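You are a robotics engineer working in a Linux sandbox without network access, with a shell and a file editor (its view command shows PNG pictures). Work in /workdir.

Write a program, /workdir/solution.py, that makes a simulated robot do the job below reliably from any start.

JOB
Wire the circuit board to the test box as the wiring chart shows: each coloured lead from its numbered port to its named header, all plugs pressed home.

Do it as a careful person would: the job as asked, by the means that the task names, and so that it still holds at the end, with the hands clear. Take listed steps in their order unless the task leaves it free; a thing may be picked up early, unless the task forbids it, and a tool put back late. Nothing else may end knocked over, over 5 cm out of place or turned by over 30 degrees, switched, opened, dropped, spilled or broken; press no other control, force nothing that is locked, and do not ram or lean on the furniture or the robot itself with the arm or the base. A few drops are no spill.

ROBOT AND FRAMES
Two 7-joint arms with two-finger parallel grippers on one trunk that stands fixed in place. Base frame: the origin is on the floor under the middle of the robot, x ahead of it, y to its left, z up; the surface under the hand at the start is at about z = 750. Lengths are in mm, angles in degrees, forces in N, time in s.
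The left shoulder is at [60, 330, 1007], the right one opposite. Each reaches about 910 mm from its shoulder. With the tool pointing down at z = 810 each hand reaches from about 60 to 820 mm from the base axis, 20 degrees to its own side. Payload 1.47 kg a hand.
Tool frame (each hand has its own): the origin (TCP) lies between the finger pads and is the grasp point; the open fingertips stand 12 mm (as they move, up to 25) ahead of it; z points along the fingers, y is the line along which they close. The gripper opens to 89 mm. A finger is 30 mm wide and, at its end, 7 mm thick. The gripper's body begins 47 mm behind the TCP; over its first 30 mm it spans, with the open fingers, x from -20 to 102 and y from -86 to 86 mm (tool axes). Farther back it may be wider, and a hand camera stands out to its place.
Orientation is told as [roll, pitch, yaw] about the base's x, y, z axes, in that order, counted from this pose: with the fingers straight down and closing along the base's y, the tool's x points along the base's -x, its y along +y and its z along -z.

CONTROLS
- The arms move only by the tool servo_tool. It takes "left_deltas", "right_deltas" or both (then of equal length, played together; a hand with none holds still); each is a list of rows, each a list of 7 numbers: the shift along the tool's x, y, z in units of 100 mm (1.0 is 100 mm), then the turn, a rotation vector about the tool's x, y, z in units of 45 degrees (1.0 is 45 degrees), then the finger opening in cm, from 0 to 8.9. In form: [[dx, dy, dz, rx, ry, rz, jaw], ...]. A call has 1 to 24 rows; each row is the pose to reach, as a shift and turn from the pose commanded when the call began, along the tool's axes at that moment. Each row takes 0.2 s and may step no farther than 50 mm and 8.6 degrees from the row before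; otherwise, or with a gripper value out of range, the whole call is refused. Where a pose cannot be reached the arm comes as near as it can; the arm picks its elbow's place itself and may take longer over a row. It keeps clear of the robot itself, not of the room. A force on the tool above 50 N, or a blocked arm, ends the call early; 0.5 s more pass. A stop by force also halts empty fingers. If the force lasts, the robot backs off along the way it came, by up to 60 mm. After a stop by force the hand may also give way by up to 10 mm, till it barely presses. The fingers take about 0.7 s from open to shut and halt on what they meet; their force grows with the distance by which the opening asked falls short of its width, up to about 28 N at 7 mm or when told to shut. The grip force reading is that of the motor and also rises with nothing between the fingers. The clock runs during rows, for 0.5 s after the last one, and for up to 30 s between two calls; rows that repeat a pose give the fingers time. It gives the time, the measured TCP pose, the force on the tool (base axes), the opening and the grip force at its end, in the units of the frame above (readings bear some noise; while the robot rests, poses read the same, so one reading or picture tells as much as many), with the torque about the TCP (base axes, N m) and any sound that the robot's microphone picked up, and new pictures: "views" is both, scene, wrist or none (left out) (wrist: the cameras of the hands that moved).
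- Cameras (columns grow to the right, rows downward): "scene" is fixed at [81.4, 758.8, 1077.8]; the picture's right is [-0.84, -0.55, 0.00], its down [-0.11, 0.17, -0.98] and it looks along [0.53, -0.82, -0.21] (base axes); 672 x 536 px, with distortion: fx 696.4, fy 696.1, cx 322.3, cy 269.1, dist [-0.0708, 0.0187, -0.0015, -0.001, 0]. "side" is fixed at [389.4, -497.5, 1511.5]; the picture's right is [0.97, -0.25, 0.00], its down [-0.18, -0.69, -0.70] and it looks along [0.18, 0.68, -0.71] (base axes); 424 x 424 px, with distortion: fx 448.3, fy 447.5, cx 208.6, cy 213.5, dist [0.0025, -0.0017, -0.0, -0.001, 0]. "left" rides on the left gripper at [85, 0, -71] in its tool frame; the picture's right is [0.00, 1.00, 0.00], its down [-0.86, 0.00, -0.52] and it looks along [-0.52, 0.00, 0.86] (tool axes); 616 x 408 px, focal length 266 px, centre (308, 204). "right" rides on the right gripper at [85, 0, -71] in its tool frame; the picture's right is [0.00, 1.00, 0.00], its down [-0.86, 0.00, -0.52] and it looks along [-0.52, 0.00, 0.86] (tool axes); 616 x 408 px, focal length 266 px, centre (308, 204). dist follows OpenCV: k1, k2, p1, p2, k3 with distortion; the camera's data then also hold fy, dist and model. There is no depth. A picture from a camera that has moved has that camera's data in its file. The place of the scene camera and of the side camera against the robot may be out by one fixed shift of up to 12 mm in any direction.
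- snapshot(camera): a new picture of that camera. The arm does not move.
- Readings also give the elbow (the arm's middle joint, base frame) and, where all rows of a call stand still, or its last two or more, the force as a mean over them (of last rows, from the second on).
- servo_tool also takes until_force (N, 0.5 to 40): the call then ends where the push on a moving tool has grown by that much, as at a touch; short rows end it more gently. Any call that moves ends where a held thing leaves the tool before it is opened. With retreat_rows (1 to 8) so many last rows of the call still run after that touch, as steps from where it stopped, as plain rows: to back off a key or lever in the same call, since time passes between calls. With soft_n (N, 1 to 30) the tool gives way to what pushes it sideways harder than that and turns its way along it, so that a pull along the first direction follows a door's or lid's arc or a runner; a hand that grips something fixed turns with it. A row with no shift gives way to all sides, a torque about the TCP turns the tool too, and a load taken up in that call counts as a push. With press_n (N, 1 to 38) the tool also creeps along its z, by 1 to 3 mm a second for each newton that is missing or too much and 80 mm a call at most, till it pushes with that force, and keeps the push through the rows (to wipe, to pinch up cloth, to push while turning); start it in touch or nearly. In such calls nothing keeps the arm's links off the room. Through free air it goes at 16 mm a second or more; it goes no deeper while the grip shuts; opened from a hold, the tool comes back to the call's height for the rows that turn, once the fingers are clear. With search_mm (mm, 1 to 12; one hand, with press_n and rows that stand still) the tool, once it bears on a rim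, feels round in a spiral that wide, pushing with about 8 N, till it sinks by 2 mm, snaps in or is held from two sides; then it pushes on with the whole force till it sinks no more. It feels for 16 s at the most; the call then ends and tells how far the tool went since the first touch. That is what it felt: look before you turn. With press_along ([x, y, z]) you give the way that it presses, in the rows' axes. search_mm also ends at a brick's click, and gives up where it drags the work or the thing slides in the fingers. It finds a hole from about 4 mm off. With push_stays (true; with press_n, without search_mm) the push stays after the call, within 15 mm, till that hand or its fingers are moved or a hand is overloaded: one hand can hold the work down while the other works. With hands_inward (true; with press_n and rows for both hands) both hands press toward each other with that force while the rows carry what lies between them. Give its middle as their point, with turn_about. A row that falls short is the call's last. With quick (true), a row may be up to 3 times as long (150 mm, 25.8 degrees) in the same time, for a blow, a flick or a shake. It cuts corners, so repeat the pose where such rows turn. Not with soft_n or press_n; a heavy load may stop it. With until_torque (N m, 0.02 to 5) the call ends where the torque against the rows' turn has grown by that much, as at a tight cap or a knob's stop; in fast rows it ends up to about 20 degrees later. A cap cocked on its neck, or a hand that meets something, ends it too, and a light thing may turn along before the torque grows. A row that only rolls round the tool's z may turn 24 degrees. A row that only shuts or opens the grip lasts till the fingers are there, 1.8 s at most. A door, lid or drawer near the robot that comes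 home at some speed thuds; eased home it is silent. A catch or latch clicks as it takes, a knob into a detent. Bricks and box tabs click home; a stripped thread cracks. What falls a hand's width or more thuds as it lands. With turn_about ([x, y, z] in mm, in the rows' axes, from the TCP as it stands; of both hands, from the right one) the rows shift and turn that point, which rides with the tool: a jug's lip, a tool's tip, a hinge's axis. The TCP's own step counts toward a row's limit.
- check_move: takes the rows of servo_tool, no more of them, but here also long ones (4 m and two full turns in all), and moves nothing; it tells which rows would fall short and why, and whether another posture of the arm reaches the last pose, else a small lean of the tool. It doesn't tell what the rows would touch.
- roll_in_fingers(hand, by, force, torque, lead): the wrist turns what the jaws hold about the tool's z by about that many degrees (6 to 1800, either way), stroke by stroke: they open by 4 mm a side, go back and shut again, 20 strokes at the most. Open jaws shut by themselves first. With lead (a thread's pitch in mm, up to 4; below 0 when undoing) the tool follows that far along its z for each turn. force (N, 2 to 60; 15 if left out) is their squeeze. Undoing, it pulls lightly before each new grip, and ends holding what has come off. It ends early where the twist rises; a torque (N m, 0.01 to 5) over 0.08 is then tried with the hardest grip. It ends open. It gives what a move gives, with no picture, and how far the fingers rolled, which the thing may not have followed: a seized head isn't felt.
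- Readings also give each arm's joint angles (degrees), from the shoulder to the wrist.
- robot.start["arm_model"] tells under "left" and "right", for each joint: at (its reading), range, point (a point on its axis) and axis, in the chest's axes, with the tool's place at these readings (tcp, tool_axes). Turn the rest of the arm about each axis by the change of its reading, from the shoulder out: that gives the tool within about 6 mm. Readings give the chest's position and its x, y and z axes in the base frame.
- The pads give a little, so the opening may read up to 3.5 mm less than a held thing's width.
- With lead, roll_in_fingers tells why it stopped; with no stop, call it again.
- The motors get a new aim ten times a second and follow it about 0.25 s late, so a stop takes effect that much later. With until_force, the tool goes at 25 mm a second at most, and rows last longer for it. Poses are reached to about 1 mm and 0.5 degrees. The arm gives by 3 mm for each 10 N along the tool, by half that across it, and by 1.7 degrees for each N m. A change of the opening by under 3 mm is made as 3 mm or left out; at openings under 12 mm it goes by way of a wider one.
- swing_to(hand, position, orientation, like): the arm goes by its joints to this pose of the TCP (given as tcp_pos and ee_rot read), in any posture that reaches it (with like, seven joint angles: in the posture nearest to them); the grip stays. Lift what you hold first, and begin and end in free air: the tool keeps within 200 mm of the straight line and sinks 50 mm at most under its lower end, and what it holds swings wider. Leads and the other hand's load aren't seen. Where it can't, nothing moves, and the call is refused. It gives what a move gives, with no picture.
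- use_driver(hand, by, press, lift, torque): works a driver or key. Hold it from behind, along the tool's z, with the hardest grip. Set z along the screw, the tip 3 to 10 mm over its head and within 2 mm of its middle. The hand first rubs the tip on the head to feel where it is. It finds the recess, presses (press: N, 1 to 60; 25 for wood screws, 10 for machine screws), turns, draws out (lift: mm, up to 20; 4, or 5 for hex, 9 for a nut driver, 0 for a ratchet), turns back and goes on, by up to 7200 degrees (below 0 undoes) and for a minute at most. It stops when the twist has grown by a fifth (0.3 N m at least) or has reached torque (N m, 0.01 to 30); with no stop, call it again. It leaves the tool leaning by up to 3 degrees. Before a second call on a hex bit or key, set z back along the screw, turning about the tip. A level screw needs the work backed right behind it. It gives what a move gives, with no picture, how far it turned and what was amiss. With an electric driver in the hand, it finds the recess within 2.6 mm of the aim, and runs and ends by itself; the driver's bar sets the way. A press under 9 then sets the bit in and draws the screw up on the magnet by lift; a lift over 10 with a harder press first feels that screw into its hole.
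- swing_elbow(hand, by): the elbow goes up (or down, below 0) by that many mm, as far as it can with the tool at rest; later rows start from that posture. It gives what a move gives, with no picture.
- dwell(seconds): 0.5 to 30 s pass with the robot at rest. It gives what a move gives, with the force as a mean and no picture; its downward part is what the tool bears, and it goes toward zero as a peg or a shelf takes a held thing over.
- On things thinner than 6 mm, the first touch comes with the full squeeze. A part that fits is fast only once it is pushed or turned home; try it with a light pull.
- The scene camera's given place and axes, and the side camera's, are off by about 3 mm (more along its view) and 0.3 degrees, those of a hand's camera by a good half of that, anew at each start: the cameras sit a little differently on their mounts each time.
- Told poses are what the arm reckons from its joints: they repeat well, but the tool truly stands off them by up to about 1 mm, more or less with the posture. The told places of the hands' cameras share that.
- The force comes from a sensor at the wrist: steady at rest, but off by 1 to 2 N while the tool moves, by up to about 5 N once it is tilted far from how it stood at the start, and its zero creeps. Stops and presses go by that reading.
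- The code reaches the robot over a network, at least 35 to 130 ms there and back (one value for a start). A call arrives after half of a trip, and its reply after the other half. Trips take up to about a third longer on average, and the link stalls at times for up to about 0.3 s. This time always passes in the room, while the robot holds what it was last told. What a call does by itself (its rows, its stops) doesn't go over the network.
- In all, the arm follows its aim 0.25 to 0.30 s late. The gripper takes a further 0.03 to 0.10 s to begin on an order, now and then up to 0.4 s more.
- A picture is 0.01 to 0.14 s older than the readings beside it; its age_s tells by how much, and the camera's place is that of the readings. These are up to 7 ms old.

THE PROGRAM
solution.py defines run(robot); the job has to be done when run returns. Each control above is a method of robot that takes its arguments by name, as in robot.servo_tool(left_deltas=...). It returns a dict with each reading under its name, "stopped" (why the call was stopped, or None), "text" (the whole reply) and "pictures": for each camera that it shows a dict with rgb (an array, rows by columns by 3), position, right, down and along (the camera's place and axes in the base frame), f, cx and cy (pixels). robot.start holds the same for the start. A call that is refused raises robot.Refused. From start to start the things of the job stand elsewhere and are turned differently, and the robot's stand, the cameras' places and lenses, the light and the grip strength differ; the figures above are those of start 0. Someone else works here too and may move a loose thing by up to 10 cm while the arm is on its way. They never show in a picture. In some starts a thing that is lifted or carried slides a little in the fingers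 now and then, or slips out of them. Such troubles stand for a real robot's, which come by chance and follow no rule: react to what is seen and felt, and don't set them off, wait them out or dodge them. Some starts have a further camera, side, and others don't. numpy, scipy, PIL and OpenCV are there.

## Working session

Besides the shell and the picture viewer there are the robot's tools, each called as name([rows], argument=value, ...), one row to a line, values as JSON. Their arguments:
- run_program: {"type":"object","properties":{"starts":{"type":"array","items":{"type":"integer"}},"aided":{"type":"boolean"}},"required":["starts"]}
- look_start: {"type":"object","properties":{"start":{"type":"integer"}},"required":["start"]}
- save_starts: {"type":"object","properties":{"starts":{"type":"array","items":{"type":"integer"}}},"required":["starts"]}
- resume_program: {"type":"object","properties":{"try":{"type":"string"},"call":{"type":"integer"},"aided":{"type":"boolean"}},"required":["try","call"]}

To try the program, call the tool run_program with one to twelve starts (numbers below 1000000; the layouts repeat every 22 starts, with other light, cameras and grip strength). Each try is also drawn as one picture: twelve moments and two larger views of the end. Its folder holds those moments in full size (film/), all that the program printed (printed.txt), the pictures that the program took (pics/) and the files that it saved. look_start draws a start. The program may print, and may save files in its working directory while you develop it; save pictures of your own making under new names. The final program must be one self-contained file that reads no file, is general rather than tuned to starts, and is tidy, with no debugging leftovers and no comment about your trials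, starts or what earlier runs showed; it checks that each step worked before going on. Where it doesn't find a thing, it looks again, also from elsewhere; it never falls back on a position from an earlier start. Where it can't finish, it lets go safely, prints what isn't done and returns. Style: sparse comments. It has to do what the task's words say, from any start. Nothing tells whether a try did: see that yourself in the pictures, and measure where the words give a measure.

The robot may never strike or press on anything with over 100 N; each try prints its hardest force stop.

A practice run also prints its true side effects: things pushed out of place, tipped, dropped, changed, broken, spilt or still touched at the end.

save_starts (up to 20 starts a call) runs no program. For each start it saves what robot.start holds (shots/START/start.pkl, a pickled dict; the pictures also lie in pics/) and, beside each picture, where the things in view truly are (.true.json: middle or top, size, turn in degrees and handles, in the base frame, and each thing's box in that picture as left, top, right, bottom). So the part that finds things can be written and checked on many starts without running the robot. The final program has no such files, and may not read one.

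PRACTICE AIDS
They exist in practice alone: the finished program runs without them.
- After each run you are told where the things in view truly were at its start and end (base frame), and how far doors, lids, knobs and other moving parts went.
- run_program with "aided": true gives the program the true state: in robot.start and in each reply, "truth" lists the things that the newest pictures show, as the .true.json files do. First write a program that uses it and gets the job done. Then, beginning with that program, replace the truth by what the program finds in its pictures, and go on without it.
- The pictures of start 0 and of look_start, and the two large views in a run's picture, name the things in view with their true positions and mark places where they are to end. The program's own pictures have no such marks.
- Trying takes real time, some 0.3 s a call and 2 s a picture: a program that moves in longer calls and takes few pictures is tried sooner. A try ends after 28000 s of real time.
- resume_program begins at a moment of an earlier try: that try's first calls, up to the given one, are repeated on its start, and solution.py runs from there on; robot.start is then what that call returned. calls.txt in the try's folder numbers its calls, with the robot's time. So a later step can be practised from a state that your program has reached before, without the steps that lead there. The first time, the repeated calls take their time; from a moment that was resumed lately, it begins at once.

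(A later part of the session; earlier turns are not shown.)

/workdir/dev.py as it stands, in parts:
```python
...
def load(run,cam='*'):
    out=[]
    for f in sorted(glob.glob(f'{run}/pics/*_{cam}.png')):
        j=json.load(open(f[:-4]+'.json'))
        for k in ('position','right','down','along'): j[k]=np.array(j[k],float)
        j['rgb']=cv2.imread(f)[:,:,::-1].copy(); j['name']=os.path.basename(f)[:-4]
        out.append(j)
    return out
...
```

```bash
cd /workdir && cat src/d_colour.py spy.py lib.py
```

```text
GROUNDS = ('none', 'table', 'chart', *dict.fromkeys(PART_KINDS))
NOTHING, UNSURE, HIDDEN = 6, 7, 8


def pixel_rays(view):
    rows, cols = view.rgb.shape[:2]
    u, v = np.meshgrid((np.arange(cols) - view.centre[0]) / view.f, (np.arange(rows) - view.centre[1]) / view.f)
    return np.stack([u, v, np.ones_like(u)], -1).astype(np.float32) @ view.axes.T.astype(np.float32)


def draw_box(view, rays, depth, box, pose=(np.zeros(3), np.eye(3))):
    """Put a box into a depth picture; gives the part of the picture that it may touch and where it shows there."""
    uv = view.project(carried(corners(box), pose))
    (u0, v0), (u1, v1) = np.clip([uv.min(0), uv.max(0) + 2], 0, depth.shape[::-1]).astype(int)
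    window = np.s_[v0:v1, u0:u1]
    slabs = np.float32(box - (view.pos - pose[0]) @ pose[1])[:, None, None] / (rays[window] @ np.float32(pose[1]) + 1e-9)
    near, far = slabs.min(0).max(-1), slabs.max(0).min(-1)
    hit = (near < far) & (near > 0) & (near < depth[window])
    depth[window][hit] = near[hit]
    return window, hit


def render_fixture(view):
    """Per pixel: the depth of the bare fixture, and which of GROUNDS is there."""
    rays = pixel_rays(view) + np.float32(1e-9)
    depth = np.where(rays[..., 2] < 0, -view.pos[2] / rays[..., 2], 1e4).astype(np.float32)
    x, y = (view.pos[k] + rays[..., k] * depth for k in (0, 1))
    ground = ((x > TABLE_EDGE + 2) & (x < 300) & (y > -380) & (y < 420)).astype(np.uint8)
    depth[ground == 0] = 1e4
    face = np.array([1, 0, -CHART_LEAN])
    reach = (CHART_FOOT - view.pos @ face) / (rays @ face)
    y, z = (view.pos[k] + rays[..., k] * reach for k in (1, 2))
    hit = (reach > 0) & (z > 0) & (np.abs(y) < 250)
    ground[hit], depth[hit] = GROUNDS.index('chart'), reach[hit]
    for kind, box in zip(PART_KINDS, PART_BOXES):
        window, hit = draw_box(view, rays, depth, box)
        ground[window][hit] = GROUNDS.index(kind)
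    return depth, ground


def balance(view):
    """Brightness relative to the bench, and chroma (red against green, yellow against blue) relative to its grey."""
    rgb = view.rgb.astype(np.float32) + 4
    bench = rgb[np.isin(view.ground, (GROUNDS.index('table'), GROUNDS.index('plate'))) & ~view.hidden][::7]
    bench = bench if len(bench) > 200 else rgb[~view.hidden][::7]
    tint = bench / bench.mean(1, keepdims=True)
    grey = np.median(tint, 0)
    for limit in (0.06, 0.03):
        off = norm(tint - grey)
        grey = np.median(tint[off <= max(limit, np.percentile(off, 20))], 0)
    rgb /= grey * np.median(bench.mean(1))
    light = rgb @ np.float32([0.3, 0.59, 0.11])
    soft = cv2.GaussianBlur(rgb, (0, 0), 0.6)
    chroma = soft @ np.float32([[0.87, 0.5], [-0.87, 0.5], [0, -1]])
    return light, chroma / (cv2.GaussianBlur(light, (0, 0), 1.2)[..., None] + 0.25)


HUES = np.radians([-110, 32, 164, 58, 77, 56])
VIVID = np.array([0.6, 0.76, 0.42, 0.045, 0.6, 0.64])


def grow(mask, pixels):
    disc = cv2.getStructuringElement(cv2.MORPH_ELLIPSE, (2 * pixels + 1,) * 2)
    return cv2.dilate(mask.astype(np.uint8), disc) > 0


def classify(view):
    """Give each pixel a lead's colour, NOTHING, UNSURE or HIDDEN, and the share of it that this colour covers."""
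    if view.labels is not None:
        return
    view.depth, view.ground = render_fixture(view)
    view.hidden = view.robot_mask() > 0
    view.light, chroma = balance(view)
    on = {kind: view.ground == k for k, kind in enumerate(GROUNDS)}
    strength = norm(chroma)
    hue = np.arctan2(chroma[..., 1], chroma[..., 0])
    off = np.abs(wrap(hue[..., None] - HUES.astype(np.float32)))
    off[..., WHITE] = np.inf
    nearest = off.argmin(-1)
    cover = strength / VIVID[nearest]
    dark_blue = (nearest == 0) & (on['board'] | on['none'] | on['chart'])
    cover[dark_blue] = cover[dark_blue] * 1.15 - 0.15
    coloured = (cover > 0.27) & (view.light > 0.2)
    count, patches = cv2.connectedComponents(grow(coloured, 1).astype(np.uint8))
    on_bench = np.bincount(patches[~grow(on['none'], 5)], minlength=count)[patches] > 0
    labels = np.where(coloured, np.where(on_bench & (off.min(-1) < 0.4), nearest, UNSURE), NOTHING).astype(np.uint8)

    warmth = chroma @ np.float32([math.cos(HUES[WHITE]), math.sin(HUES[WHITE])])
    plain = (on['table'] | on['plate']) & (strength < 0.02) & ~view.hidden
    blur = [cv2.GaussianBlur(cv2.resize(x.astype(np.float32), None, fx=0.25, fy=0.25, interpolation=cv2.INTER_AREA),
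                             (0, 0), 2) for x in (view.light * plain, plain)]
    around = cv2.resize((blur[0] + 0.01) / (blur[1] + 0.01), view.light.shape[::-1])
    brighter = view.light / around - 1
    white = np.where(on['table'] | on['plate'],
                     np.minimum(warmth / VIVID[WHITE] + np.clip(brighter, 0, 0.4) * 1.6, (brighter + 0.4) * 4),
                     np.minimum(warmth / VIVID[WHITE] + 0.15, (view.light - 0.55) * 2.5))
    burnt = view.rgb.max(2) > 247
    white[burnt] = np.maximum(white[burnt], np.where(on['board'][burnt], 0.5, 0.9))
    halo = grow(coloured, 2) | grow(strength > 0.3, 3)
    pale = grow(on['box'] | on['header'] | on['chart'] | on['can'] | on['label'], 2) | on['none']
    pale &= ~cv2.erode((on['port'] | on['holder']).astype(np.uint8), np.ones((3, 3))).astype(bool)
    is_white = ~coloured & (white > 0.42)
    labels[is_white] = np.where((pale | halo)[is_white], UNSURE, WHITE)
    cover = np.where(coloured, cover, white)
    labels[view.hidden] = HIDDEN
    labels[[0, -1]] = labels[:, [0, -1]] = HIDDEN
    view.labels, view.cover = labels, np.clip(cover, 0, 1).astype(np.float16)
    view.pale = (pale & (view.light > 0.6)) | (halo & ~coloured & (view.light > 0.8))
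    view.bare = ~coloured


def hangs_on(views):
    """Whether one colour shows close up beside the fingers in nearly all of these views of one hand."""
    found = np.zeros(6)
    for view in views:
        classify(view)
        p, R, opening = view.grippers[view.hand]
        pads = np.zeros(view.labels.shape, np.uint8)
        for box in gripper_boxes(opening)[:2]:
            cv2.fillConvexPoly(pads, cv2.convexHull(view.project(carried(corners(box), (p, R))).astype(np.int32)), 1)
        beside = grow(pads, 16)
        found += [(beside & ~grow(view.labels != colour, 2)).sum() > 4 for colour in range(6)]
    return found.max() >= max(3, len(views) - 1)


def evidence(view, colour):
    """Per pixel +1 where this colour shows, -1 where it doesn't, 0 where it may be hidden."""
    own = view.labels == colour
    value = np.where(own, np.clip(view.cover * 3.0 - 1.5, -1, 1), -0.15).astype(np.float32)
    if colour == WHITE:
        value[view.labels == NOTHING] = -1
        value[view.pale & ~own] = 0
    else:
        value[view.bare] = -1
        value[view.labels == WHITE] = -0.5
    value[view.labels == HIDDEN] = 0
    return value


def lying_layers(view, colour):
    """Evidence, brightness, depth, bareness, the picture, and where edges may be taken."""
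    if colour not in view.evidence:
        view.evidence[colour] = evidence(view, colour).astype(np.float16)
    clear = np.isin(view.labels, (colour, NOTHING, UNSURE, WHITE))
    return view.evidence[colour], view.light, view.depth, view.bare & ~view.hidden, view.rgb, clear


def held_layers(holder, view, colour):
    """The same for a plug in the shade of the fingers, which hide it only where they stand before it."""
    p, R, opening = view.grippers[holder]
    rays, depth = pixel_rays(view), view.depth.copy()
    for box in gripper_boxes(opening)[:8]:
        draw_box(view, rays, depth, box + [[-0.5, -0.1, -0.5], [0.5, 0.1, 0.5]], (p, R))
    fingers = depth < view.depth
    hidden = view.hidden & ~grow(fingers, 6)
    light, chroma = balance(view)
    vivid = norm(chroma) * (light + 0.25) / (light + 0.08)
    matches = np.abs(wrap(np.arctan2(chroma[..., 1], chroma[..., 0]) - HUES[colour])) < (0.25 if colour % 4 == 1 else 0.4)
    bare = vivid < 0.36
    if colour == WHITE:
        value = np.clip((light - 0.36) * 6, -1, np.where(grow(~fingers, 2), 0.1, 1)) - ramp((vivid - 0.14) * 12) * 2
        value = np.where(bare, np.maximum(value, -1), -0.15)
    else:
        value = np.where(matches, np.clip(vivid / VIVID[colour] * 2.5 - 1.3, -1, 1), np.where(bare, -1, -0.15))
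    rims = grow(fingers, 1) & grow(~fingers, 1)
    clear = (bare | matches) & ~rims & ~hidden
    return value * ~hidden, light, depth + 3 * ~fingers - 2.5, bare & ~hidden, view.rgb, clear
import pickle, time, traceback
np.set_printoptions(precision=1, suppress=True, linewidth=220)
_run = run
SPY = {'n': 0, 't': 0}
def log(*a):
    a = ['STOP ' + x.split(': ', 1)[-1][:32] if isinstance(x, str) and x.startswith('stopped') else x for x in a]
    a = [round(float(x), 2) if isinstance(x, (float, np.floating)) else x for x in a]
    print(f"[{SPY['n']} t={SPY['t']:.0f} r={time.time() - SPY['t0']:.0f} c={time.process_time():.0f}]", *a, file=SPY['log'], flush=True)
def describe(k):
    if k is None: return None
    if isinstance(k, Tug): return f"{k.cost:.1f} {k.hand[0]} TUG {COLOURS[k.plug.colour]} {k.plug.pos} fit{k.plug.fit:.1f} at {shifted(k.pose, UP * TIP)[0]} tilt{between(k.pose[1][:,2],-UP):.0f}"
    g=k.grip;return f"{k.cost:.1f} {k.hand[0]} {COLOURS[k.plug.colour]} {k.plug.pos} {k.way} w{g.width[0]:.0f} o{k.opening:.0f} a{g.area[0]:.0f} r{g.rear[0]:.0f} f{g.front[0]:.0f} ang{g.angle()[0]:.0f} tilt{between(k.pose[1][:,2],-UP):.0f}"
def keep(tag, obj):
    def strip(o):
        if isinstance(o, View):
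            return {k: v for k, v in o.__dict__.items() if k in ('hand', 'f', 'centre', 'pos', 'axes', 'grippers', 'limbs', 'file', 'told_pos', 'told_axes', 'reading')}
        if isinstance(o, Socket): return o.name
        if isinstance(o, (list, tuple)): return [strip(x) for x in o]
        if isinstance(o, dict): return {strip(k): strip(v) for k, v in o.items()}
        if hasattr(o, '__dataclass_fields__'): return {k: strip(v) for k, v in o.__dict__.items()}
        return o
    with open('keep.pkl', 'ab') as f: pickle.dump((tag, SPY['n'], strip(obj)), f)
_vinit = View.__init__
def _vi(self, picture, hand, reading):
    _vinit(self, picture, hand, reading); self.file = picture.get('file', '000_' + hand)
View.__init__ = _vi
class Spy:
    def __init__(self, robot):
        self._r = robot; self.start = robot.start; self.Refused = robot.Refused
    def __getattr__(self, name):
        f = getattr(self._r, name)
        def call(**kw):
            SPY['n'] += 1
            r = f(**kw)
            SPY['t'] = r.get('t', SPY['t'])
            for l in r.get('text', '').splitlines():
                if l.startswith('heard') and l != 'heard: snap': log('   ', l.upper())
            for c, p in (r.get('pictures') or {}).items(): p['file'] = f"{SPY['n']:03d}_{c}"
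            with open('calls.pkl', 'ab') as o:
                pickle.dump((SPY['n'], name, kw, {**r, 'pictures': {c: {k: v for k, v in p.items() if k != 'rgb'} for c, p in (r.get('pictures') or {}).items()}}), o)
            return r
        return call
def _perform(self, step, _p=Job.perform):
    try: _p(self, step)
    except Exception:
        log(traceback.format_exc()); self.recover(); self.setbacks.picks.append(step)
Job.perform = _perform
def run(robot):
    SPY['log'] = open('log.txt', 'w'); SPY['t0'] = time.time()
    with open('calls.pkl', 'wb') as o: pickle.dump((0, 'start', {}, {**robot.start, 'pictures': {c: {k: v for k, v in p.items() if k != 'rgb'} for c, p in robot.start['pictures'].items()}}), o)
    try:
        _run(Spy(robot))
    except Exception:
        log(traceback.format_exc()); print(traceback.format_exc()[-300:])
    import resource
    log('end', resource.getrusage(resource.RUSAGE_SELF).ru_maxrss // 1024, 'MB')
import glob,pickle,json,os,sys,time
for _f in sorted(glob.glob('/workdir/src/*.py')): exec(compile(open(_f).read(),_f,'exec'))
from mont import mont
np.set_printoptions(precision=2,suppress=True,linewidth=200)
_idx={}
def pic_index(run):
    if run not in _idx:
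        L=[]
        for f in glob.glob(f'{run}/pics/*_left.json')+glob.glob(f'{run}/pics/*_right.json'):
            L.append((int(os.path.basename(f).split('_')[0]),np.array(json.load(open(f))['position'],float),f[:-5]+'.png'))
        _idx[run]=sorted(L,key=lambda x:x[0])
    return _idx[run]
def pic_file(run,tag,pos):
    n=int(tag.split('_')[0]);c=[x for x in pic_index(run) if norm(x[1]-pos)<0.051]
    if len(c)>1:
        same=[k for k,_,_,r in calls(run) for p in r['pictures'].values() if norm(np.array(p['position'])-pos)<0.051]
        if n in same and len(same)==len(c): return c[same.index(n)][2]
    return c[-1][2]
def stream(f):
    out=[]
    with open(f,'rb') as o:
        while True:
            try: out.append(pickle.load(o))
            except EOFError: return out
_calls={}
def calls(run):
    if run not in _calls: _calls[run]=stream(run+'/calls.pkl')
    return _calls[run]
def mkview(run,d):
    v=View.__new__(View);v.__dict__.update(d);v.labels=None;v.evidence={};v.path=pic_file(run,d['file'],d['told_pos']);v.rgb=cv2.imread(v.path)[:,:,::-1].copy();return v
def kept(run,tag=None): return [k for k in stream(run+'/keep.pkl') if tag is None or k[0]==tag]
def survey_run(i): return sorted(glob.glob(f'/workdir/runs/00[789]_start{i}'))[0]
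def first_survey(i):
    run=survey_run(i);d=kept(run,'survey')[0][2];c=Calibration();c.state=d['state']
    return [mkview(run,v) for v in d['views']],c
def truth(i,c):
    T={}
    for s in (i,i+22):
      for f in glob.glob(f'/workdir/shots/{s}/pics/*.true.json'):
        j=json.load(open(f)); j=j if isinstance(j,list) else j.get('things',j)
        for t in j:
            if 'plug' in t['name']: T[t['name'],tuple(t['centre'])]=t
    return [(COLOURS.index(t['name'].split()[0]),c.to_fixture(np.array(t['centre'],float))[0],t) for t in T.values()]
def crop(v,p,half=32,s=4,gamma=1.0):
    u=v.project(np.array(p,float));k=s*v.depth_of(np.array(p,float))/v.f;n=int(2*half*s)
    M=np.array([[k,0,n/2-k*u[0]],[0,k,n/2-k*u[1]]])
    im=cv2.warpAffine(v.rgb[...,::-1].copy(),M,(n,n),flags=cv2.INTER_CUBIC)
    if gamma!=1: im=(255*(im/255)**gamma).astype(np.uint8)
    return im,lambda X:(v.project(X)*k+M[:,2])
def draw_plug(im,f,P,col=(255,0,255),eye=None):
    for b in plug_boxes(P.colour):
        C=corners(b)@P.axes.T+P.pos;u=(f(C)*4).round().astype(int)
        for i in range(8):
            for k in(1,2,4):
                if i&k: continue
                if eye is not None:
                    e=(eye-P.pos)@P.axes;vis=[(e[a]>b[1,a]) if CORNERS[i][a] else (e[a]<b[0,a]) for a in range(3) if 4>>a!=k]
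                    if not any(vis): continue
                cv2.line(im,tuple(u[i]),tuple(u[i|k]),col,1,cv2.LINE_AA,2)
    return im
def show_plug(V,P,half=26,s=3.5,n=8,ev=False,gamma=1.0):
    out=[]
    for v in V[:n]:
        im,f=crop(v,P.pos,half,s,gamma)
        if ev:
            w=View.__new__(View);w.__dict__.update(v.__dict__);w.rgb=np.repeat((evidence(v,P.colour)*127+128).astype(np.uint8)[...,None],3,2);im=crop(w,P.pos,half,s)[0]
        out.append(draw_plug(im,f,P,eye=v.pos))
    return out+[out[0]*0]*(n-len(out))
def log(*a):
    if VERB[0]: print(*a)
def keep(*a): pass
VERB=[0]
PAL=np.array([[255,80,0],[0,0,255],[0,200,0],[255,255,255],[0,255,255],[0,140,255],[40,40,40],[130,60,130],[0,0,0]],np.uint8)
def top_map(plugs,cords,s=1.3):
    f=lambda X:np.stack([(340-X[...,1])*s,(260-X[...,0])*s],-1)
    im=np.full((int(440*s),int(680*s),3),70,np.uint8)
    for b in PART_BOXES: cv2.rectangle(im,tuple(f(b[0]).astype(int)),tuple(f(b[1]).astype(int)),(130,130,130),1)
    P=np.concatenate([np.c_[c,np.full(len(c),k)] for k,c in enumerate(cords)])
    for p in P[np.argsort(P[:,2])]: cv2.circle(im,tuple(f(p[:3]).round().astype(int)),1+int(p[2]/45),PAL[int(p[3])].tolist(),-1)
    for p in plugs: draw_plug(im,f,p,PAL[p.colour].tolist())
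    return im
def scene_of(plugs,cords):
    S=Scene.__new__(Scene);S.cords=cords;S.plugs=[Plug(**p) for p in plugs]
    for p in S.plugs: p.socket=next((s for s in SOCKETS if s.name==p.socket),None)
    return S
def first_scene(i): return scene_of(*pickle.load(open(f'/workdir/v/scene{i}.pkl','rb')))
class FakeRobot:
    def __init__(self,start): self.start=start
def fake_rig(run,state,reading=None):
    rig=Rig(FakeRobot(calls(run)[0][3]));rig.calibration.state=state.copy()
    if reading: rig.reading=reading
    return rig
def first_planner(i):
    run=survey_run(i);d=kept(run,'survey')[0][2]
    return Planner(fake_rig(run,d['state']),first_scene(i),Setbacks())
def tell(k):
    g=k.grip;return f"{k.cost:.1f} {k.hand[0]} {k.way} w{g.width[0]:.0f} o{k.opening:.0f} a{g.area[0]:.0f} r{g.rear[0]:.0f} f{g.front[0]:.0f} ang{g.angle()[0]:.0f} tilt{between(k.pose[1][:,2],-UP):.0f}"
def R_(run): return glob.glob(f'/workdir/runs/{run}')[0] if not os.path.isdir(run) else run
def rn(a):
    n,s=a.split('.');return f'/workdir/runs/{int(n):03d}_start{s}'
def item(run,tag,n): return [k[2] for k in kept(run,tag) if k[1]<=n][-1]
def true_plug(run,n,colour,near,state):
    c=Calibration();c.state=state
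    T=[t for k,_,_,r in calls(run) if k==n for t in r.get('truth',[]) if t['name']==COLOURS[colour]+' plug']
    T=[(c.to_fixture(np.array(t['centre'],float))[0],t) for t in T]
    return min(T,key=lambda t:norm(t[0]-near)) if T else None

exec(open('/workdir/spy.py').read().split('def describe')[1].split('def keep')[0].join(['def describe','']))
```

```bash
cd /workdir && cat t31.py; cat v/o1.txt v/o2.txt | tail; ls -la v/*.pkl | tail -5; cat src/b_calib.py | sed -n 1,90p
```

```text
from lib import *
import lg
radii=np.r_[HAND_SPHERES[:,3],[60]*5]
for run in lg.rn('15'):
    K=kept(run,'scene');rig=fake_rig(run,K[-1][2]['state']);C=[c for c in calls(run) if 'left_tcp_pos' in c[3] and len([k for k in c[2] if 'deltas' in k])==2]
    S=[rig.spheres(h,[rig.calibration.to_fixture(*told_pose(c[3],h)) for c in C]) for h in HANDS]
    G=norm(S[0][:,:,None]-S[1][:,None])-radii-radii[:,None];g=G.min((1,2))
    print(run[-2:],np.percentile(g,[5,25]),[(C[k][0],round(g[k]),*map(int,np.unravel_index(G[k].argmin(),G[k].shape)),'S'*bool(C[k][3]['stopped'])) for k in np.argsort(g)[:5]])
-rw-r--r-- 1 agent agent  21051 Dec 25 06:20 v/scene6.pkl
-rw-r--r-- 1 agent agent  24195 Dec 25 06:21 v/scene7.pkl
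-rw-r--r-- 1 agent agent  20259 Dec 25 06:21 v/scene8.pkl
-rw-r--r-- 1 agent agent  23259 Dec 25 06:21 v/scene9.pkl
-rw-r--r-- 1 agent agent 373588 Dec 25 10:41 v/snag.pkl
class View:
    """A hand camera's picture; pos and axes are in the fixture's frame once it is registered."""

    def __init__(self, picture, hand, reading):
        self.hand = hand
        self.rgb = np.asarray(picture['rgb'])
        self.f = float(picture['f'])
        self.centre = np.array([picture['cx'], picture['cy']]) - 0.5
        self.told_pos = np.array(picture['position'], float)
        self.told_axes = spin(rotvec(np.stack([picture[k] for k in ('right', 'down', 'along')], 1)))
        self.pos, self.axes = self.told_pos, self.told_axes
        self.reading = {k: v for k, v in reading.items() if k.startswith(HANDS)}
        self.grippers, self.limbs = {}, []
        self.labels, self.evidence = None, {}

    @property
    def tool(self):
        return self.grippers[self.hand][:2]

    def project(self, points):
        local = (points - self.pos) @ self.axes
        return local[..., :2] / np.maximum(local[..., 2:], 1.0) * self.f + self.centre

    def depth_of(self, points):
        return (points - self.pos) @ self.axes[:, 2]

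    def robot_mask(self):
        mask = np.zeros(self.rgb.shape[:2], np.uint8)
        solids = [corners(box + [[-1.5], [1.5]]) @ R.T + p
                  for hand, (p, R, opening) in self.grippers.items()
                  for box in gripper_boxes(opening)[:9 if hand == self.hand else None]]
        for solid in solids + self.limbs:
            depth = self.depth_of(solid) - 12
            i, j = np.nonzero((depth[:, None] > 0) & (depth < 0))
            cuts = solid[i] + (solid[j] - solid[i]) * (depth[i] / (depth[i] - depth[j]))[:, None]
            ahead = np.concatenate([solid[depth > 0], cuts])
            if len(ahead) > 2:
                cv2.fillConvexPoly(mask, cv2.convexHull(self.project(ahead).round().astype(np.int32)), 1)
        return mask


def edge_samples():
    """Points on the edges of the fixture's dark and bright parts, each with its two faces' normals."""
    rows = []
    for kind, box in zip(PART_KINDS, PART_BOXES):
        if kind not in ('board', 'port', 'holder', 'header'):
            continue
        middle, half = box.mean(0), (box[1] - box[0]) / 2
        for axis, s1, s2 in itertools.product(range(3), (1, -1), (1, -1)):
            along, n1, n2 = np.roll(np.eye(3), -axis, 0) * [[1], [s1], [s2]]
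            if kind == 'header' and (n1 + n2)[2] <= 0:
                continue
            count = max(2, int(half[axis] / (4 if kind == 'board' else 2)))
            for t in np.linspace(-1, 1, count + 2)[1:-1]:
                rows.append([middle + half * (along * t + n1 + n2), along, n1, n2,
                             [1 if kind == 'header' else -1] * 3])
    return np.array(rows).transpose(1, 0, 2)


FIXTURE_EDGES = edge_samples()


def outline(view, points, along, n1, n2):
    """Which edge points lie on their part's outline, their pixels, and the outward normals there."""
    to_camera = view.pos - points
    seen = ((to_camera * n1).sum(-1) > 0) != ((to_camera * n2).sum(-1) > 0)
    uv = view.project(points)
    normal = unit((view.project(points + along * 0.2) - uv)[..., ::-1] * [1, -1])
    normal *= np.sign(((view.project(points + (n1 + n2) * 0.2) - uv) * normal).sum(-1, keepdims=True))
    return seen & (view.depth_of(points) > 20), uv, normal


def pixel_gradient(view, points, normal):
    """How far a pixel moves along the normal when its point moves (per mm, in the fixture's axes)."""
    local = (points - view.pos) @ view.axes
    slope = -(normal * local[..., :2]).sum(-1, keepdims=True) / local[..., 2:]
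    return (np.concatenate([normal, slope], -1) * view.f / local[..., 2:]) @ view.axes.T


def fixture_guesses(views):
    """Match the dark board and the white box from above; gives likely (x, y, yaw) in the base frame."""
    cell = 4.0
    xs, ys = np.arange(0, 1050, cell), np.arange(-800, 800, cell)
    layers = []
    for z in (15.0, 45.0):
        grid = np.stack(np.broadcast_arrays(xs[:, None], ys, TABLE_Z + z), -1)
        total, weight = np.zeros((2, *grid.shape[:2]), np.float32)
        for view in views:
            grey = cv2.GaussianBlur(view.rgb.min(2).astype(np.float32), (0, 0), 1)
            free = np.pad(1.0 - view.robot_mask()[1:-1, 1:-1], 1).astype(np.float32)
```

```bash
cd /workdir && cat why.py sm.py lg.py mp.py pv.py; python sm.py 15 | cut -c1-1200
```

```text
from lib import *
def planner_at(a):
    r,n=a.split(':');run=rn(r);n=int(n);d=item(run,'scene',n)
    rd=[x for x in calls(run) if x[0]<=n][-1][3]
    return Planner(fake_rig(run,d['state'],rd),scene_of(d['plugs'],d['cords']),Setbacks()),d,run
if __name__=='__main__':
  ims=[]
  for a in sys.argv[1:]:
    P,d,run=planner_at(a);print('==',a)
    for p in P.scene.plugs:
        if p.socket: continue
        g=P.grasps(p)
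        k=P.picks(p)
        print(COLOURS[p.colour],p.pos,'ax',p.axes[:,2],f'fit {p.fit:.2f} doubt {p.doubt:.2f}','grasp',g and round(g[2].min(),1),'ready',[round(float(P.readiness(h,p)),1) for h in HANDS],[(s.name,round(float(P.site(s,p)[2]),1)) for s in P.free_sockets(p.colour)],[tell(x)[:16] for x in k[:3]])
    ims.append(top_map(P.scene.plugs,P.scene.cords,1.0))
  mont(ims,2,'v/a.png',labels=sys.argv[1:])
import sys,re
from lg import *
for a in sys.argv[1:]:
  for f in rn(a):
    out=[];print('==',os.path.basename(f))
    for n,b in lines(f):
        if b.startswith('survey'): 
            m=re.match(r'survey \[(.*?)\] (\d+)',b);c=m.group(1).split(', ');miss=''.join('brgwyo'[i].upper() for i in range(6) if c[i]!='2')
            out.append(f' |{m.group(2)}{miss}')
        elif b.startswith('STEP'):
            w=b.split()
            if w[2]=='None': out.append(' none');continue
            if w[4]=='TUG': out.append(f' {n}:T{w[5][0]}{float(w[2]):.0f}')
            else: out.append(f" {n}:{w[4][0]}{float(w[2]):.0f}"+{'direct':'d','pass':'pp' if 'twice' in b else 'p','shift':'s'}[w[8]])
        elif b.startswith('SETBACK'):
            k=[v for t,v in (('missed the cord','mc'),('carried','carry'),('not seated','ns'),('moved','mv'),('slipped','slip'),('missed the plug','mp'),('get there','far'),('under','und'),('cannot take','notake'),('meet','meet')) if t in b]
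            out.append('!'+(k[0] if k else b[:30]))
        elif 'HEARD' in b: out.append('('+b.split()[-1].lower()+')')
    print(''.join(out))
import sys,re,glob,os
def lines(f):
    for l in open(f+'/log.txt'):
        l=l.rstrip();m=re.match(r'\[(\d+) t=(\d+).*?\] (.*)',l,re.S)
        yield (m.group(1),re.sub(r'\s+',' ',m.group(3)).strip().replace('[ ','[').replace(' ]',']')) if m else ('',l)
def rn(a):
    if '.' not in a: return sorted(glob.glob(f'/workdir/runs/{int(a):03d}_*'),key=lambda f:int(f.split('start')[1].split('_')[0]))
    n,s=a.split('.');return glob.glob(f'/workdir/runs/{int(n):03d}_start{s}')
QUIET=('go None','seated?','carry None','down None','let go None','shares','in None')
if __name__=='__main__':
  A=[a for a in sys.argv[1:] if a[0]!='-'];O=dict((a[1:2],a[2:]) for a in sys.argv[1:] if a[0]=='-')
  lo,hi=map(int,O['r'].split(':')) if 'r' in O else (0,1e9)
  for f in [f for a in A for f in rn(a)]:
    print('==',os.path.basename(f));np_=0
    for n,b in lines(f):
        if n and not lo<=int(n)<=hi: continue
        if 'g' in O:
            if re.search(O['g'],b): print(n,b[:int(O.get('w',150))])
            continue
        if b.startswith('probe'):
            np_+=1
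            if np_>int(O.get('p',2)) and 'SNAP' not in b: continue
        else: np_=0
        if 'a' not in O and b.startswith(QUIET): continue
        print(n,b[:int(O.get('w',150))])
from lib import *
ims=[];lab=[]
for a in sys.argv[1:]:
    r,ns=a.split(':');K=kept(rn(r),'scene')
    for n in ns.split(','):
        d=[k[2] for k in K if k[1]<=int(n)][-1];S=scene_of(d['plugs'],d['cords'])
        ims.append(top_map(S.plugs,S.cords,0.85)[15:360,55:520]);lab.append(f'{r}:{n}')
mont(ims,3,'v/a.png',labels=lab)
from lib import *
def pic(run,n,h):
    r=[x for x in calls(run) if x[0]==n][0][3];p=r['pictures'][h]
    return cv2.imread(pic_file(run,p['file'],np.array(p['position'])))
if __name__=='__main__':
  out=[];lab=[];sc=1
  for a in sys.argv[1:]:
    if a[0]=='-': sc=float(a[1:]);continue
    r,ns=a.split(':');run=rn(r)
    for n in ns.split(','):
        hs=[h for h in HANDS if n[-1]==h[0]] or HANDS;n=int(n.rstrip('lr'))
        P=[x for x in calls(run) if x[0]==n][0][3]['pictures']
        for h in hs:
            if h in P: out.append(cv2.resize((255*(pic(run,n,h)/255)**.8).astype(np.uint8),None,fx=sc,fy=sc,interpolation=cv2.INTER_AREA));lab.append(f'{r} {n}{h[0]}')
  mont(out,2 if sc>.8 else 3,'v/a.png',labels=lab)
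== 015_start44
 |0W 5:y1d |1 30:w2d |2 55:r5d |3 89:g7pp |4 133:w8d!ns |4W 149:r6p |5W 186:o9p |6W 231:b9p(pop) |5W 267:g6d |6W 292:r6d(pop) |7W 318:g8pp!ns |7W 381:Tb9 |7W 398:g8p!carry |7W 444:y8p |8W 480:Tb10 |8W 494:b9pp |9W 537:To12!mc |9W 551:To14!mc |9W 562:Tg10 |9W 578:g10pp |10W 643:To16 |10W 657:To16 |10W 673:To14 |10W 689:o10p |11W 726:Tw21 |11W 744:Tw18 |11 760:Tw11 |11 776:Tw11 |11 792:Tw12 |11 806:Tw12 |11 823:Tw13 |11 837:Tw13 |11 854:w14p |12
== 015_start45
 |0 5:w4d |1 33:y5d!mp |1G 44:y4d(pop) |2G
== 015_start46
 |0 5:o2d |1 32:r3d |2O 76:b6pp |3O 124:g7d |4B 170:y8pp |5B 213:Tw10 |5B 230:To9!mc |5B 241:w9p |6B 278:Ty9 |6BO 292:y7p |7W 380:To12 |7 394:w5d |8 420:g6p |9 482:To11 |9 498:Tb12 |9 512:r11pp |10 559:b9p |11 594:To10 |11 610:To11 |11 626:To12 |11 642:To12 |11 658:To14 |11 674:To14 |11 690:To15 |11 706:To14!mc |11 719:To16!mc |11 730:To20 |11 747:To16!mc |11 758:To18!mc |11 771:To20 |11 787:To17 |11 803:To22 |11 817:To22(thud) |11 834:To20 |11 848:To24 |11 864:To24 |11 880:To26(thud) |11 896:To22 |11 910:To22 |11 927:To23 |11 941:To28 |11 958:To24 |11 972:To28 |11 988:To24 |11 1004:To28 |11 1020:To25 |11 1035:To26 |11 1052:To26 |11 1066:o25pp |12
== 015_start47
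 |0 7:o1d |1Y 37:w5d |2 91:b2d!slip |2 115:g2d |3 137:b5d!ns |3 151:b4d |4 186:y8p |5 227:r7pp(thud)!slip |5R 277:Tg10 |5RY 294:o7p!slip(thud) |5R 337:Tr10 |5R 353:Ty10 |5R 367:r6d!mv |5 378:r5d!mv |4 386:b3d(pop) |5RY 413:r6p!mv |5R 423:r10p!mv |5R 433:Tw10 |5R 449:w8d |6R 473:o9pp!slip |6R 523:o6d |7R 550:r9p!mv |7R 560:r10p!und |7R 572:Ty11 |7R 588:Tg13 |7RGY 602:r13p!und |7RG 615:r12d!mv |7RGY 623:r9p!mp |7R 637:Tb14 |7RG 651:Tb11 |7R 668:Tb14 |7R 682:Ty14 |7R 699:r11d!mv |7RG 707:Tb16!carry(pop) |6R 724:b10d!mv |6R 734:Tb14(thud) |6BR 751:Tg15(pop) |5RGWY 765:Tb13 |5R 783:w6d!ns |5RY 800:w3d |6R 825:Ty10!mc |6R 838:r10p!mv |6R 848:Ty11 |6RY 864:g9p!mv |6R 874:Ty13 |6R 890:g10p |7R 927:Tb14 |7R 942:b10d |8 969:r12p |9 1006:Tb14 |9 1020:Ty15 |9 1038:y12d(pop)(pop)(pop) |7 1068:Tw11 |7Y 1084:w7p |8 1118:g12pp!mv |8Y 1128:Tg14!mc |8 1141:g13pp!carry |8 1180:Tg12 |8 1196:y11d |9 1232:g13p
== 015_start48
 |0 8:o2d |1 32:r1d |2 56:g5p |3 90:y7p |4 128:r6d!ns |4 172:To9 |4 189:y4p |5 230:Tb10 |5 246:w8d!ns |5 265:b9p!slip |5 309:g8pp |6 356:Tw10 |6 372:Tw11 |6 388:Tw10 |6 404:w7p!meet |6 426:Tw12 |6 442:w8p |7 483:Tb12 |7 499:Tb10 |7 515:b5d |8 580:r8pp!ns |8 634:To11 |8 651:r5p |9 753:Tw13(pop) |7 767:Tg10 |7 781:r10d!mp |7 797:r9d!ns |7 815:r6d |8 859:Tg10 |8 873:Tb12(pop)!carry |7 889:b10d!carry |7 906:b13d!carry |7 924:b13d!carry |7 944:Tg10 |7 961:Tg11 |7 976:To11 |7 995:Tb14!carry |7 1007:Tg12 |7 1026:b14p!carry |7 1043:Tg12 |7 1060:o12d |8 1083:Tg12 |8 1102:Tw12 |8 1117:b15p!mp |8B 1130:b13d!carry |8B 1149:b15d!carry |8B 1166:Tg13 |8B 1182:Tw13 |8B 1200:Tw14 |8B 1216:w12p |9B 1261:Tg15 |9B 1278:Tg16 |9B 1296:Tg16 |9B 1312:Tg17 |9B 1330:Tg16 |9B 1346:b20p!carry |9B 1365:Tg17 |9B 1381:Tg19 |9B 1399:Tg17 |9B 1415:Tg19
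== 015_start49
 |0 6:g1d |1 32:r2d |2 54:y1d |3 79:o6p |4 116:b7pp |5 185:r8p |6 222:To9 |6 236:Tg9 |6 253:y8pp |7 297:o8p |8 348:Tg11 |8 366:Tw10!mc |8 379:Tg12 |8 393:g9p!ns |8 420:g9d |9 445:Tw11!mc |9 458:Tb10 |9 474:b10p!ns |9 505:Tw14!mc |9 516:Tb10!mc |9 529:Tw16!mc |9 542:Tb13!mc |9 555:Tw17!mc |9 566:Tb15!mc |9 580:Tw18 |9 594:Tw12!mc |9 607:Tw14!mc |9 618:w14p!carry |9 641:w9p |10 673:Tw15 |10 687:w12p |11 731:Tb17 |11 745:Tb14 |11 761:b12p |12
== 015_start50
 |0 6:r2d |1 31:g4p |2 71:w3p |3B 104:b5d |4B 129:o8pp |5B 174:y4p |6B 208:r8p |7BY 242:Tw9!mc |7B 253:To10 |7BY 270:o7p!far |7B 278:Tw11!mc |7BY 289:o11p |8B 324:y10pp |9B 388:g8p |10B 433:Tw14 |10 450:Tb12 |10 464:b8pp |11 506:Tw11 |11 523:Tw11!mc |11 534:w13p |12
== 015_start51
 |0G 7:r1d |1G 33:r4d!carry |1 50:r7d!slip |1 81:y4d |2 105:o5d |3 132:To10!far |3 142:b9pp |4 197:r9pp |5 268:Ty10(thud) |5 285:Tb10!far |5 295:Tg10!mc |5 309:Tw11!mc |5 322:Tg11 |5 339:y8d!und |5 351:Tg10 |5 368:Tg11 |5 384:g9pp |6 430:To12 |6 446:Tb12 |6 464:b9p |7 514:o9d |8 556:Ty11 |8 572:Tw10 |8 589:Tw10 |8 606:w10pp |9 660:Ty11 |9 676:Tg13!mc |8 690:g10d(pop)!ns |8 710:g8p |9 747:Ty11 |9 763:Tw11 |9 780:Ty12 |9 796:Tw13 |9 813:Tw12 |9 829:Ty12 |9 846:Ty12 |9 864:Tw12 |9 881:w12pp |10 984:Ty15 |10 1001:Ty14 |10 1017:y13pp |11 1062:Tg18!mc |10 1075:w8d(pop) |11 1121:Tg16!mc |11 1134:Tg22(pop) |10 1151:Tw13 |10 1167:Tg14 |10 1184:g13pp |11 1231:w14pp |12
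== 015_start52
 |0 7:b1d |1 45:r5p |2 84:o1d |3 108:y6d!ns |3 128:g8pp |4 224:y5p |5 297:w4d!und |5 307:b6d |6 335:Ty10 |6 352:y8p!ns |6 419:w10pp |7 462:y8d!slip |7 496:y10d |8 520:Tg11 |8 537:r6d |9 569:Tw10 |9 585:Tg10 |9 601:Tw11 |9 617:To14 |9 633:To10 |9 649:To10 |9 663:o11d |10 692:Tw11 |10 708:Tg12 |10 722:Tw12 |10 741:w12d!mp |10 754:w10p |11 790:Tg14 |11 804:g10p |12
== 015_start53
 |0 8:w0d |1 31:b2d |2 53:o2d |3 77:g3p |4 126:g6p |5 162:Ty9 |5 176:y4p |6 211:Tr9!mc |6 224:Tb9 |5 238:b2d(pop) |6 266:Tb10!mc |6 277:Tr10 |6 293:r5p |7 374:r8p |8 414:Tb12!mc |8 425:Ty13(pop) |7 441:w6d |8 467:Tb10!carry(pop) |7 481:To12!mc |7 494:y9p |8B 532:Tb12 |8 546:Tb12 |8 562:b10d |9 601:w12s!ns |9 615:w10p |10 661:Tb12!mc |10 672:To14!mc |10 685:Tb14 |10 701:To16!mc |10 714:Tb13 |10 728:Tb14 |10 745:Tb14 |10 759:Tb14 |10 775:Tb16 |10 791:To18!mc |10 804:Tb17 |10 818:b14d |11 913:To23!far |11 921:To23!mc |11 934:To28 |11 950:To15 |11 964:To14 |11 981:o12d |12
== 015_start54
 |0 6:w4d |1BW 32:o5d |2 58:Ty9 |2Y 72:y6p |3 116:g9pp(pop) |3 164:g5p |4 198:Tg9 |4 214:w9d!mp |4 228:g6d |5W 251:y8d |6B 281:Tr10!mc |6B 292:Tr11 |6B 309:r9d |7BW 405:Tr12!mc |7B 419:w11p!slip |7 482:Tb10 |7 500:Tb10 |7 514:b5d |8 541:Tb11!mc |8 552:To9!mc |8 566:Tw10 |8 580:Tw10 |8 597:Tw11!mc |8 608:To12!mc |8 622:Tw12 |8 638:Tr15!mc |8 652:To14 |8 666:To11 |8 683:To12 |8 697:Tw14 |8 714:Tw12 |8 730:To14 |8 747:Tb17 |8 761:Tb12 |8 778:Tb12!mc |8 791:To12(pop)!carry(thud) |7 810:o10d |8 859:To13 |8 876:Tb14 |8 890:Tb13 |8 907:Tb14 |8 923:b13pp |9 968:o14p |10 1002:Tr18!mc |10 1016:Tw16!mc |10 1029:Tw18!mc |10 1043:Tr20 |10 1058:r9p |11 1096:Tw21 |11 1110:Tw14 |11 1127:Tw17 |11 1141:Tw23!mc |11 1156:Tw26 |11 1170:Tw20 |11 1187:Tw20!mc |11 1198:Tw24 |11 1215:Tw20 |11 1231:Tw26 |11 1250:Tw22 |11 1264:Tw23
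== 015_start55
 |0 7:y3d |1 34:o4p |2 70:g5d |3 107:w5p |4 142:b4p |5 174:r7p!mp |5 187:Tw9 |5 201:Tr10 |5 216:r8d |6 242:Ty10 |6 257:r9p |7 290:Tb10 |7 305:y8p |8 339:Tb10 |8 356:Tg12(pop) |7 370:g5d |8 398:Tb10 |8 414:Tr12!mc |8 428:Tb12 |8 442:Tw10 |8 460:To10 |8 474:o6p |9 512:Tb11 |9 528:Tw10 |9 545:Tb12!mc |9 556:Tb12 |9 573:Tr13 |9 589:Tr11 |9 606:r6d |10 638:w12pp |11 701:Tb15 |11 717:Tb14 |11 734:Tb18(pop) |10 748:Tb14 |10 765:Tb14 |10 779:b14d |11 842:Tb15 |11 856:Tb16 |11 873:Tb16 |11 889:Tb16 |11 906:Tb17 |11 920:Tb18 |11 937:Tb18 |11 953:Tb20 |11 970:Tb21 |11 984:Tb21 |11 1001:Tb22 |11 1017:Tb27 |11 1034:Tb27 |11 1048:Tb26 |11 1066:Tb24 |11 1080:Tb26 |11 1097:Tb28 |11 1113:Tb30 |11 1130:Tb24 |11 1144:Tb28 |11 1163:Tb30 |11 1177:Tb40 |11 1195:Tb38 |11 1209:Tb33!mc
```

```bash
cd /workdir && ls -la v/hang* v/o?.txt; ls -t t*.py | head -3; cat t30.py; df -h /workdir | tail -1; du -sh runs
```

```text
-rw-r--r-- 1 agent agent 41447 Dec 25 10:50 v/hang47.pkl
-rw-r--r-- 1 agent agent 18925 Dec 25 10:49 v/hang54.pkl
-rw-r--r-- 1 agent agent     0 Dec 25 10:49 v/o1.txt
-rw-r--r-- 1 agent agent     0 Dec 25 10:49 v/o2.txt
t31.py
t30.py
t29.py
from lib import *
import lg
src=open('src/d_colour.py').read();f=src[src.index('def hangs_on'):src.index('def evidence')]
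exec(f.replace('found = np.zeros(6)','found=[]').replace('found += [(beside & ~grow(view.labels != colour, 2)).sum() > 4 for colour in range(6)]','found.append([(beside & ~grow(view.labels != colour, 2)).sum() for colour in range(6)])').replace('return found.max() >= max(3, len(views) - 1)','return np.array(found)'))
rows=[]
for s in sys.argv[1:]:
    run=rn('15.'+s)
    for _,n,d in kept(run,'scene')[::1 if s=='47' else 2]:
        for h in HANDS:
            V=[mkview(run,v) for v in d['views'] if v['hand']==h]
            if len(V)==4: rows.append((s,n,h[0],hangs_on(V)))
pickle.dump(rows,open(f'v/hang{sys.argv[1]}.pkl','wb'))
/dev/vda        252G  5.1G   77G   7% /
3.5G	runs
```

```bash
cd /workdir && cat > /tmp/h.py <<'E'
import pickle,numpy as np
for s in('47','54'):
    rows=pickle.load(open(f'/workdir/v/hang{s}.pkl','rb'))
    out=[]
    for st,n,h,a in rows:
        c=np.sort(a,0)[1]  # third highest
        if c.max()>0: out.append(f"{n}{h}:{'brgwyo'[c.argmax()]}{c.max()}")
    print(s,len(rows),' '.join(out))
E
python /tmp/h.py
```

```text
47 176 7l:w121 7r:w1 37l:r13 37r:o67 91l:w113 115l:y20 115r:o28 137l:w165 151l:y18 151r:o19 186l:w114 186r:w1 227l:r15 227r:o30 277l:r409 277r:w3 294l:r332 294r:o24 337l:r436 353l:r575 353r:o23 367l:r571 367r:w10 378l:r516 378r:o20 386l:r524 386r:w1 413l:r492 413r:o14 423l:r456 433l:r450 433r:o18 449l:r496 449r:w6 473l:r475 473r:o28 523l:r121 550l:r92 550r:o11 560l:r153 572l:r121 572r:o8 588l:r66 602l:r85 602r:o17 615l:r97 623l:r161 623r:o23 637l:r156 651l:r94 651r:o17 668l:r82 682l:r79 682r:o15 699l:r177 699r:w6 707l:r102 707r:o22 724l:r109 734l:r154 734r:o13 751l:r59 765l:r170 765r:o19 783l:r174 800l:r128 800r:o20 825l:r107 838l:r147 838r:o12 848l:r102 864l:r196 864r:o14 874l:r178 890l:r146 890r:o19 927l:r130 942l:r172 942r:o23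 1006r:o16 1038l:y8 1038r:o22 1084r:o17 1128r:o27 1180r:o33 1232r:o25 5l:y14 5r:g10 55l:r5 55r:g5 133r:r38 186l:b2 267l:g35 318l:g20 673r:o19 6l:r95 71l:r123 129l:r82 208l:r98 253r:w1 464l:w9
54 80 7l:o39 50l:o38 105l:o13 142l:o17 268l:b104 295l:b64 322l:b93 351l:b75 384l:b71 446l:b65 514l:w1 1231l:b1 7r:r159 84l:r3 84r:w108 128r:b15 297r:b14 419r:w62 496r:w165 537r:g3 585r:g2 692l:b42 692r:g21 722r:g1 754r:g1
```

```bash
cd /workdir && sed -i 's/np.sort(a,0)\[1\]/np.sort(a,0)[0]/' /tmp/h.py && python /tmp/h.py; python pv.py -0.6 15.51:266l,267l,268l,294l,445l,446l 2>&1 | tail -2
```

```text
47 176 7l:g35 37l:r11 91l:g37 115l:r11 137l:w14 151l:r14 227l:r9 277l:r126 294l:r270 337l:r393 353l:r434 367l:r416 378l:r479 386l:r491 413l:r469 423l:r383 433l:r364 449l:r346 473l:r464 523l:r72 550l:r85 560l:r84 572l:r85 588l:r64 602l:r74 615l:r82 623l:r122 637l:r154 651l:r58 668l:r81 682l:r57 699l:r159 707l:r95 724l:r101 734l:r61 751l:r55 765l:r119 783l:r168 800l:r114 825l:r62 838l:r71 848l:r99 864l:r157 874l:r102 890l:r130 927l:r87 942l:r128 5r:g7 55r:g2 267l:g1 6l:r6 71l:r4 129l:r1 208l:r1
54 80 7l:o13 50l:o15 105l:o3 84r:b2 692l:w2
```

View /workdir/v/a.png

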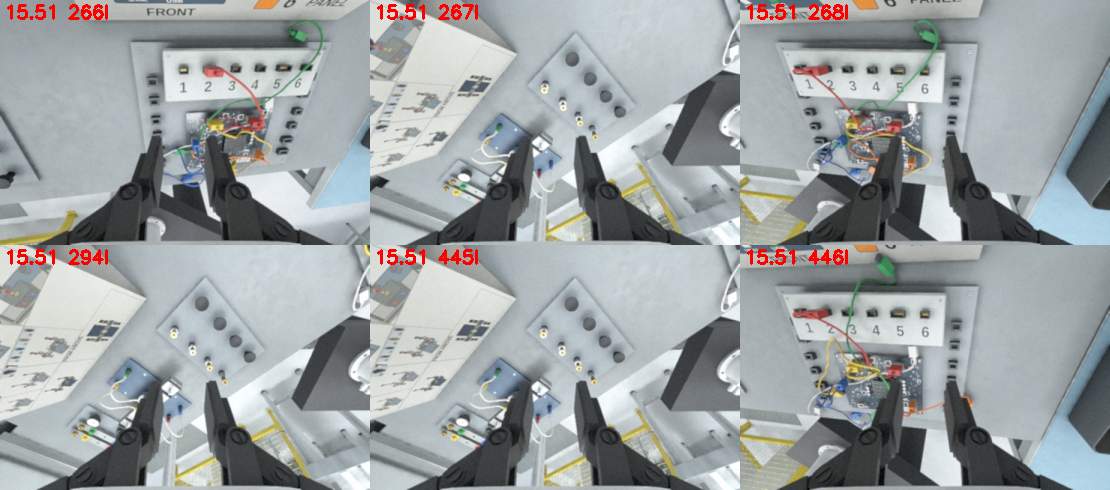

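```bash
cd /workdir && python mp.py 15.44:8 15.46:8 15.48:9 15.50:8 15.53:9 15.55:8
```

```text
(no output)
```

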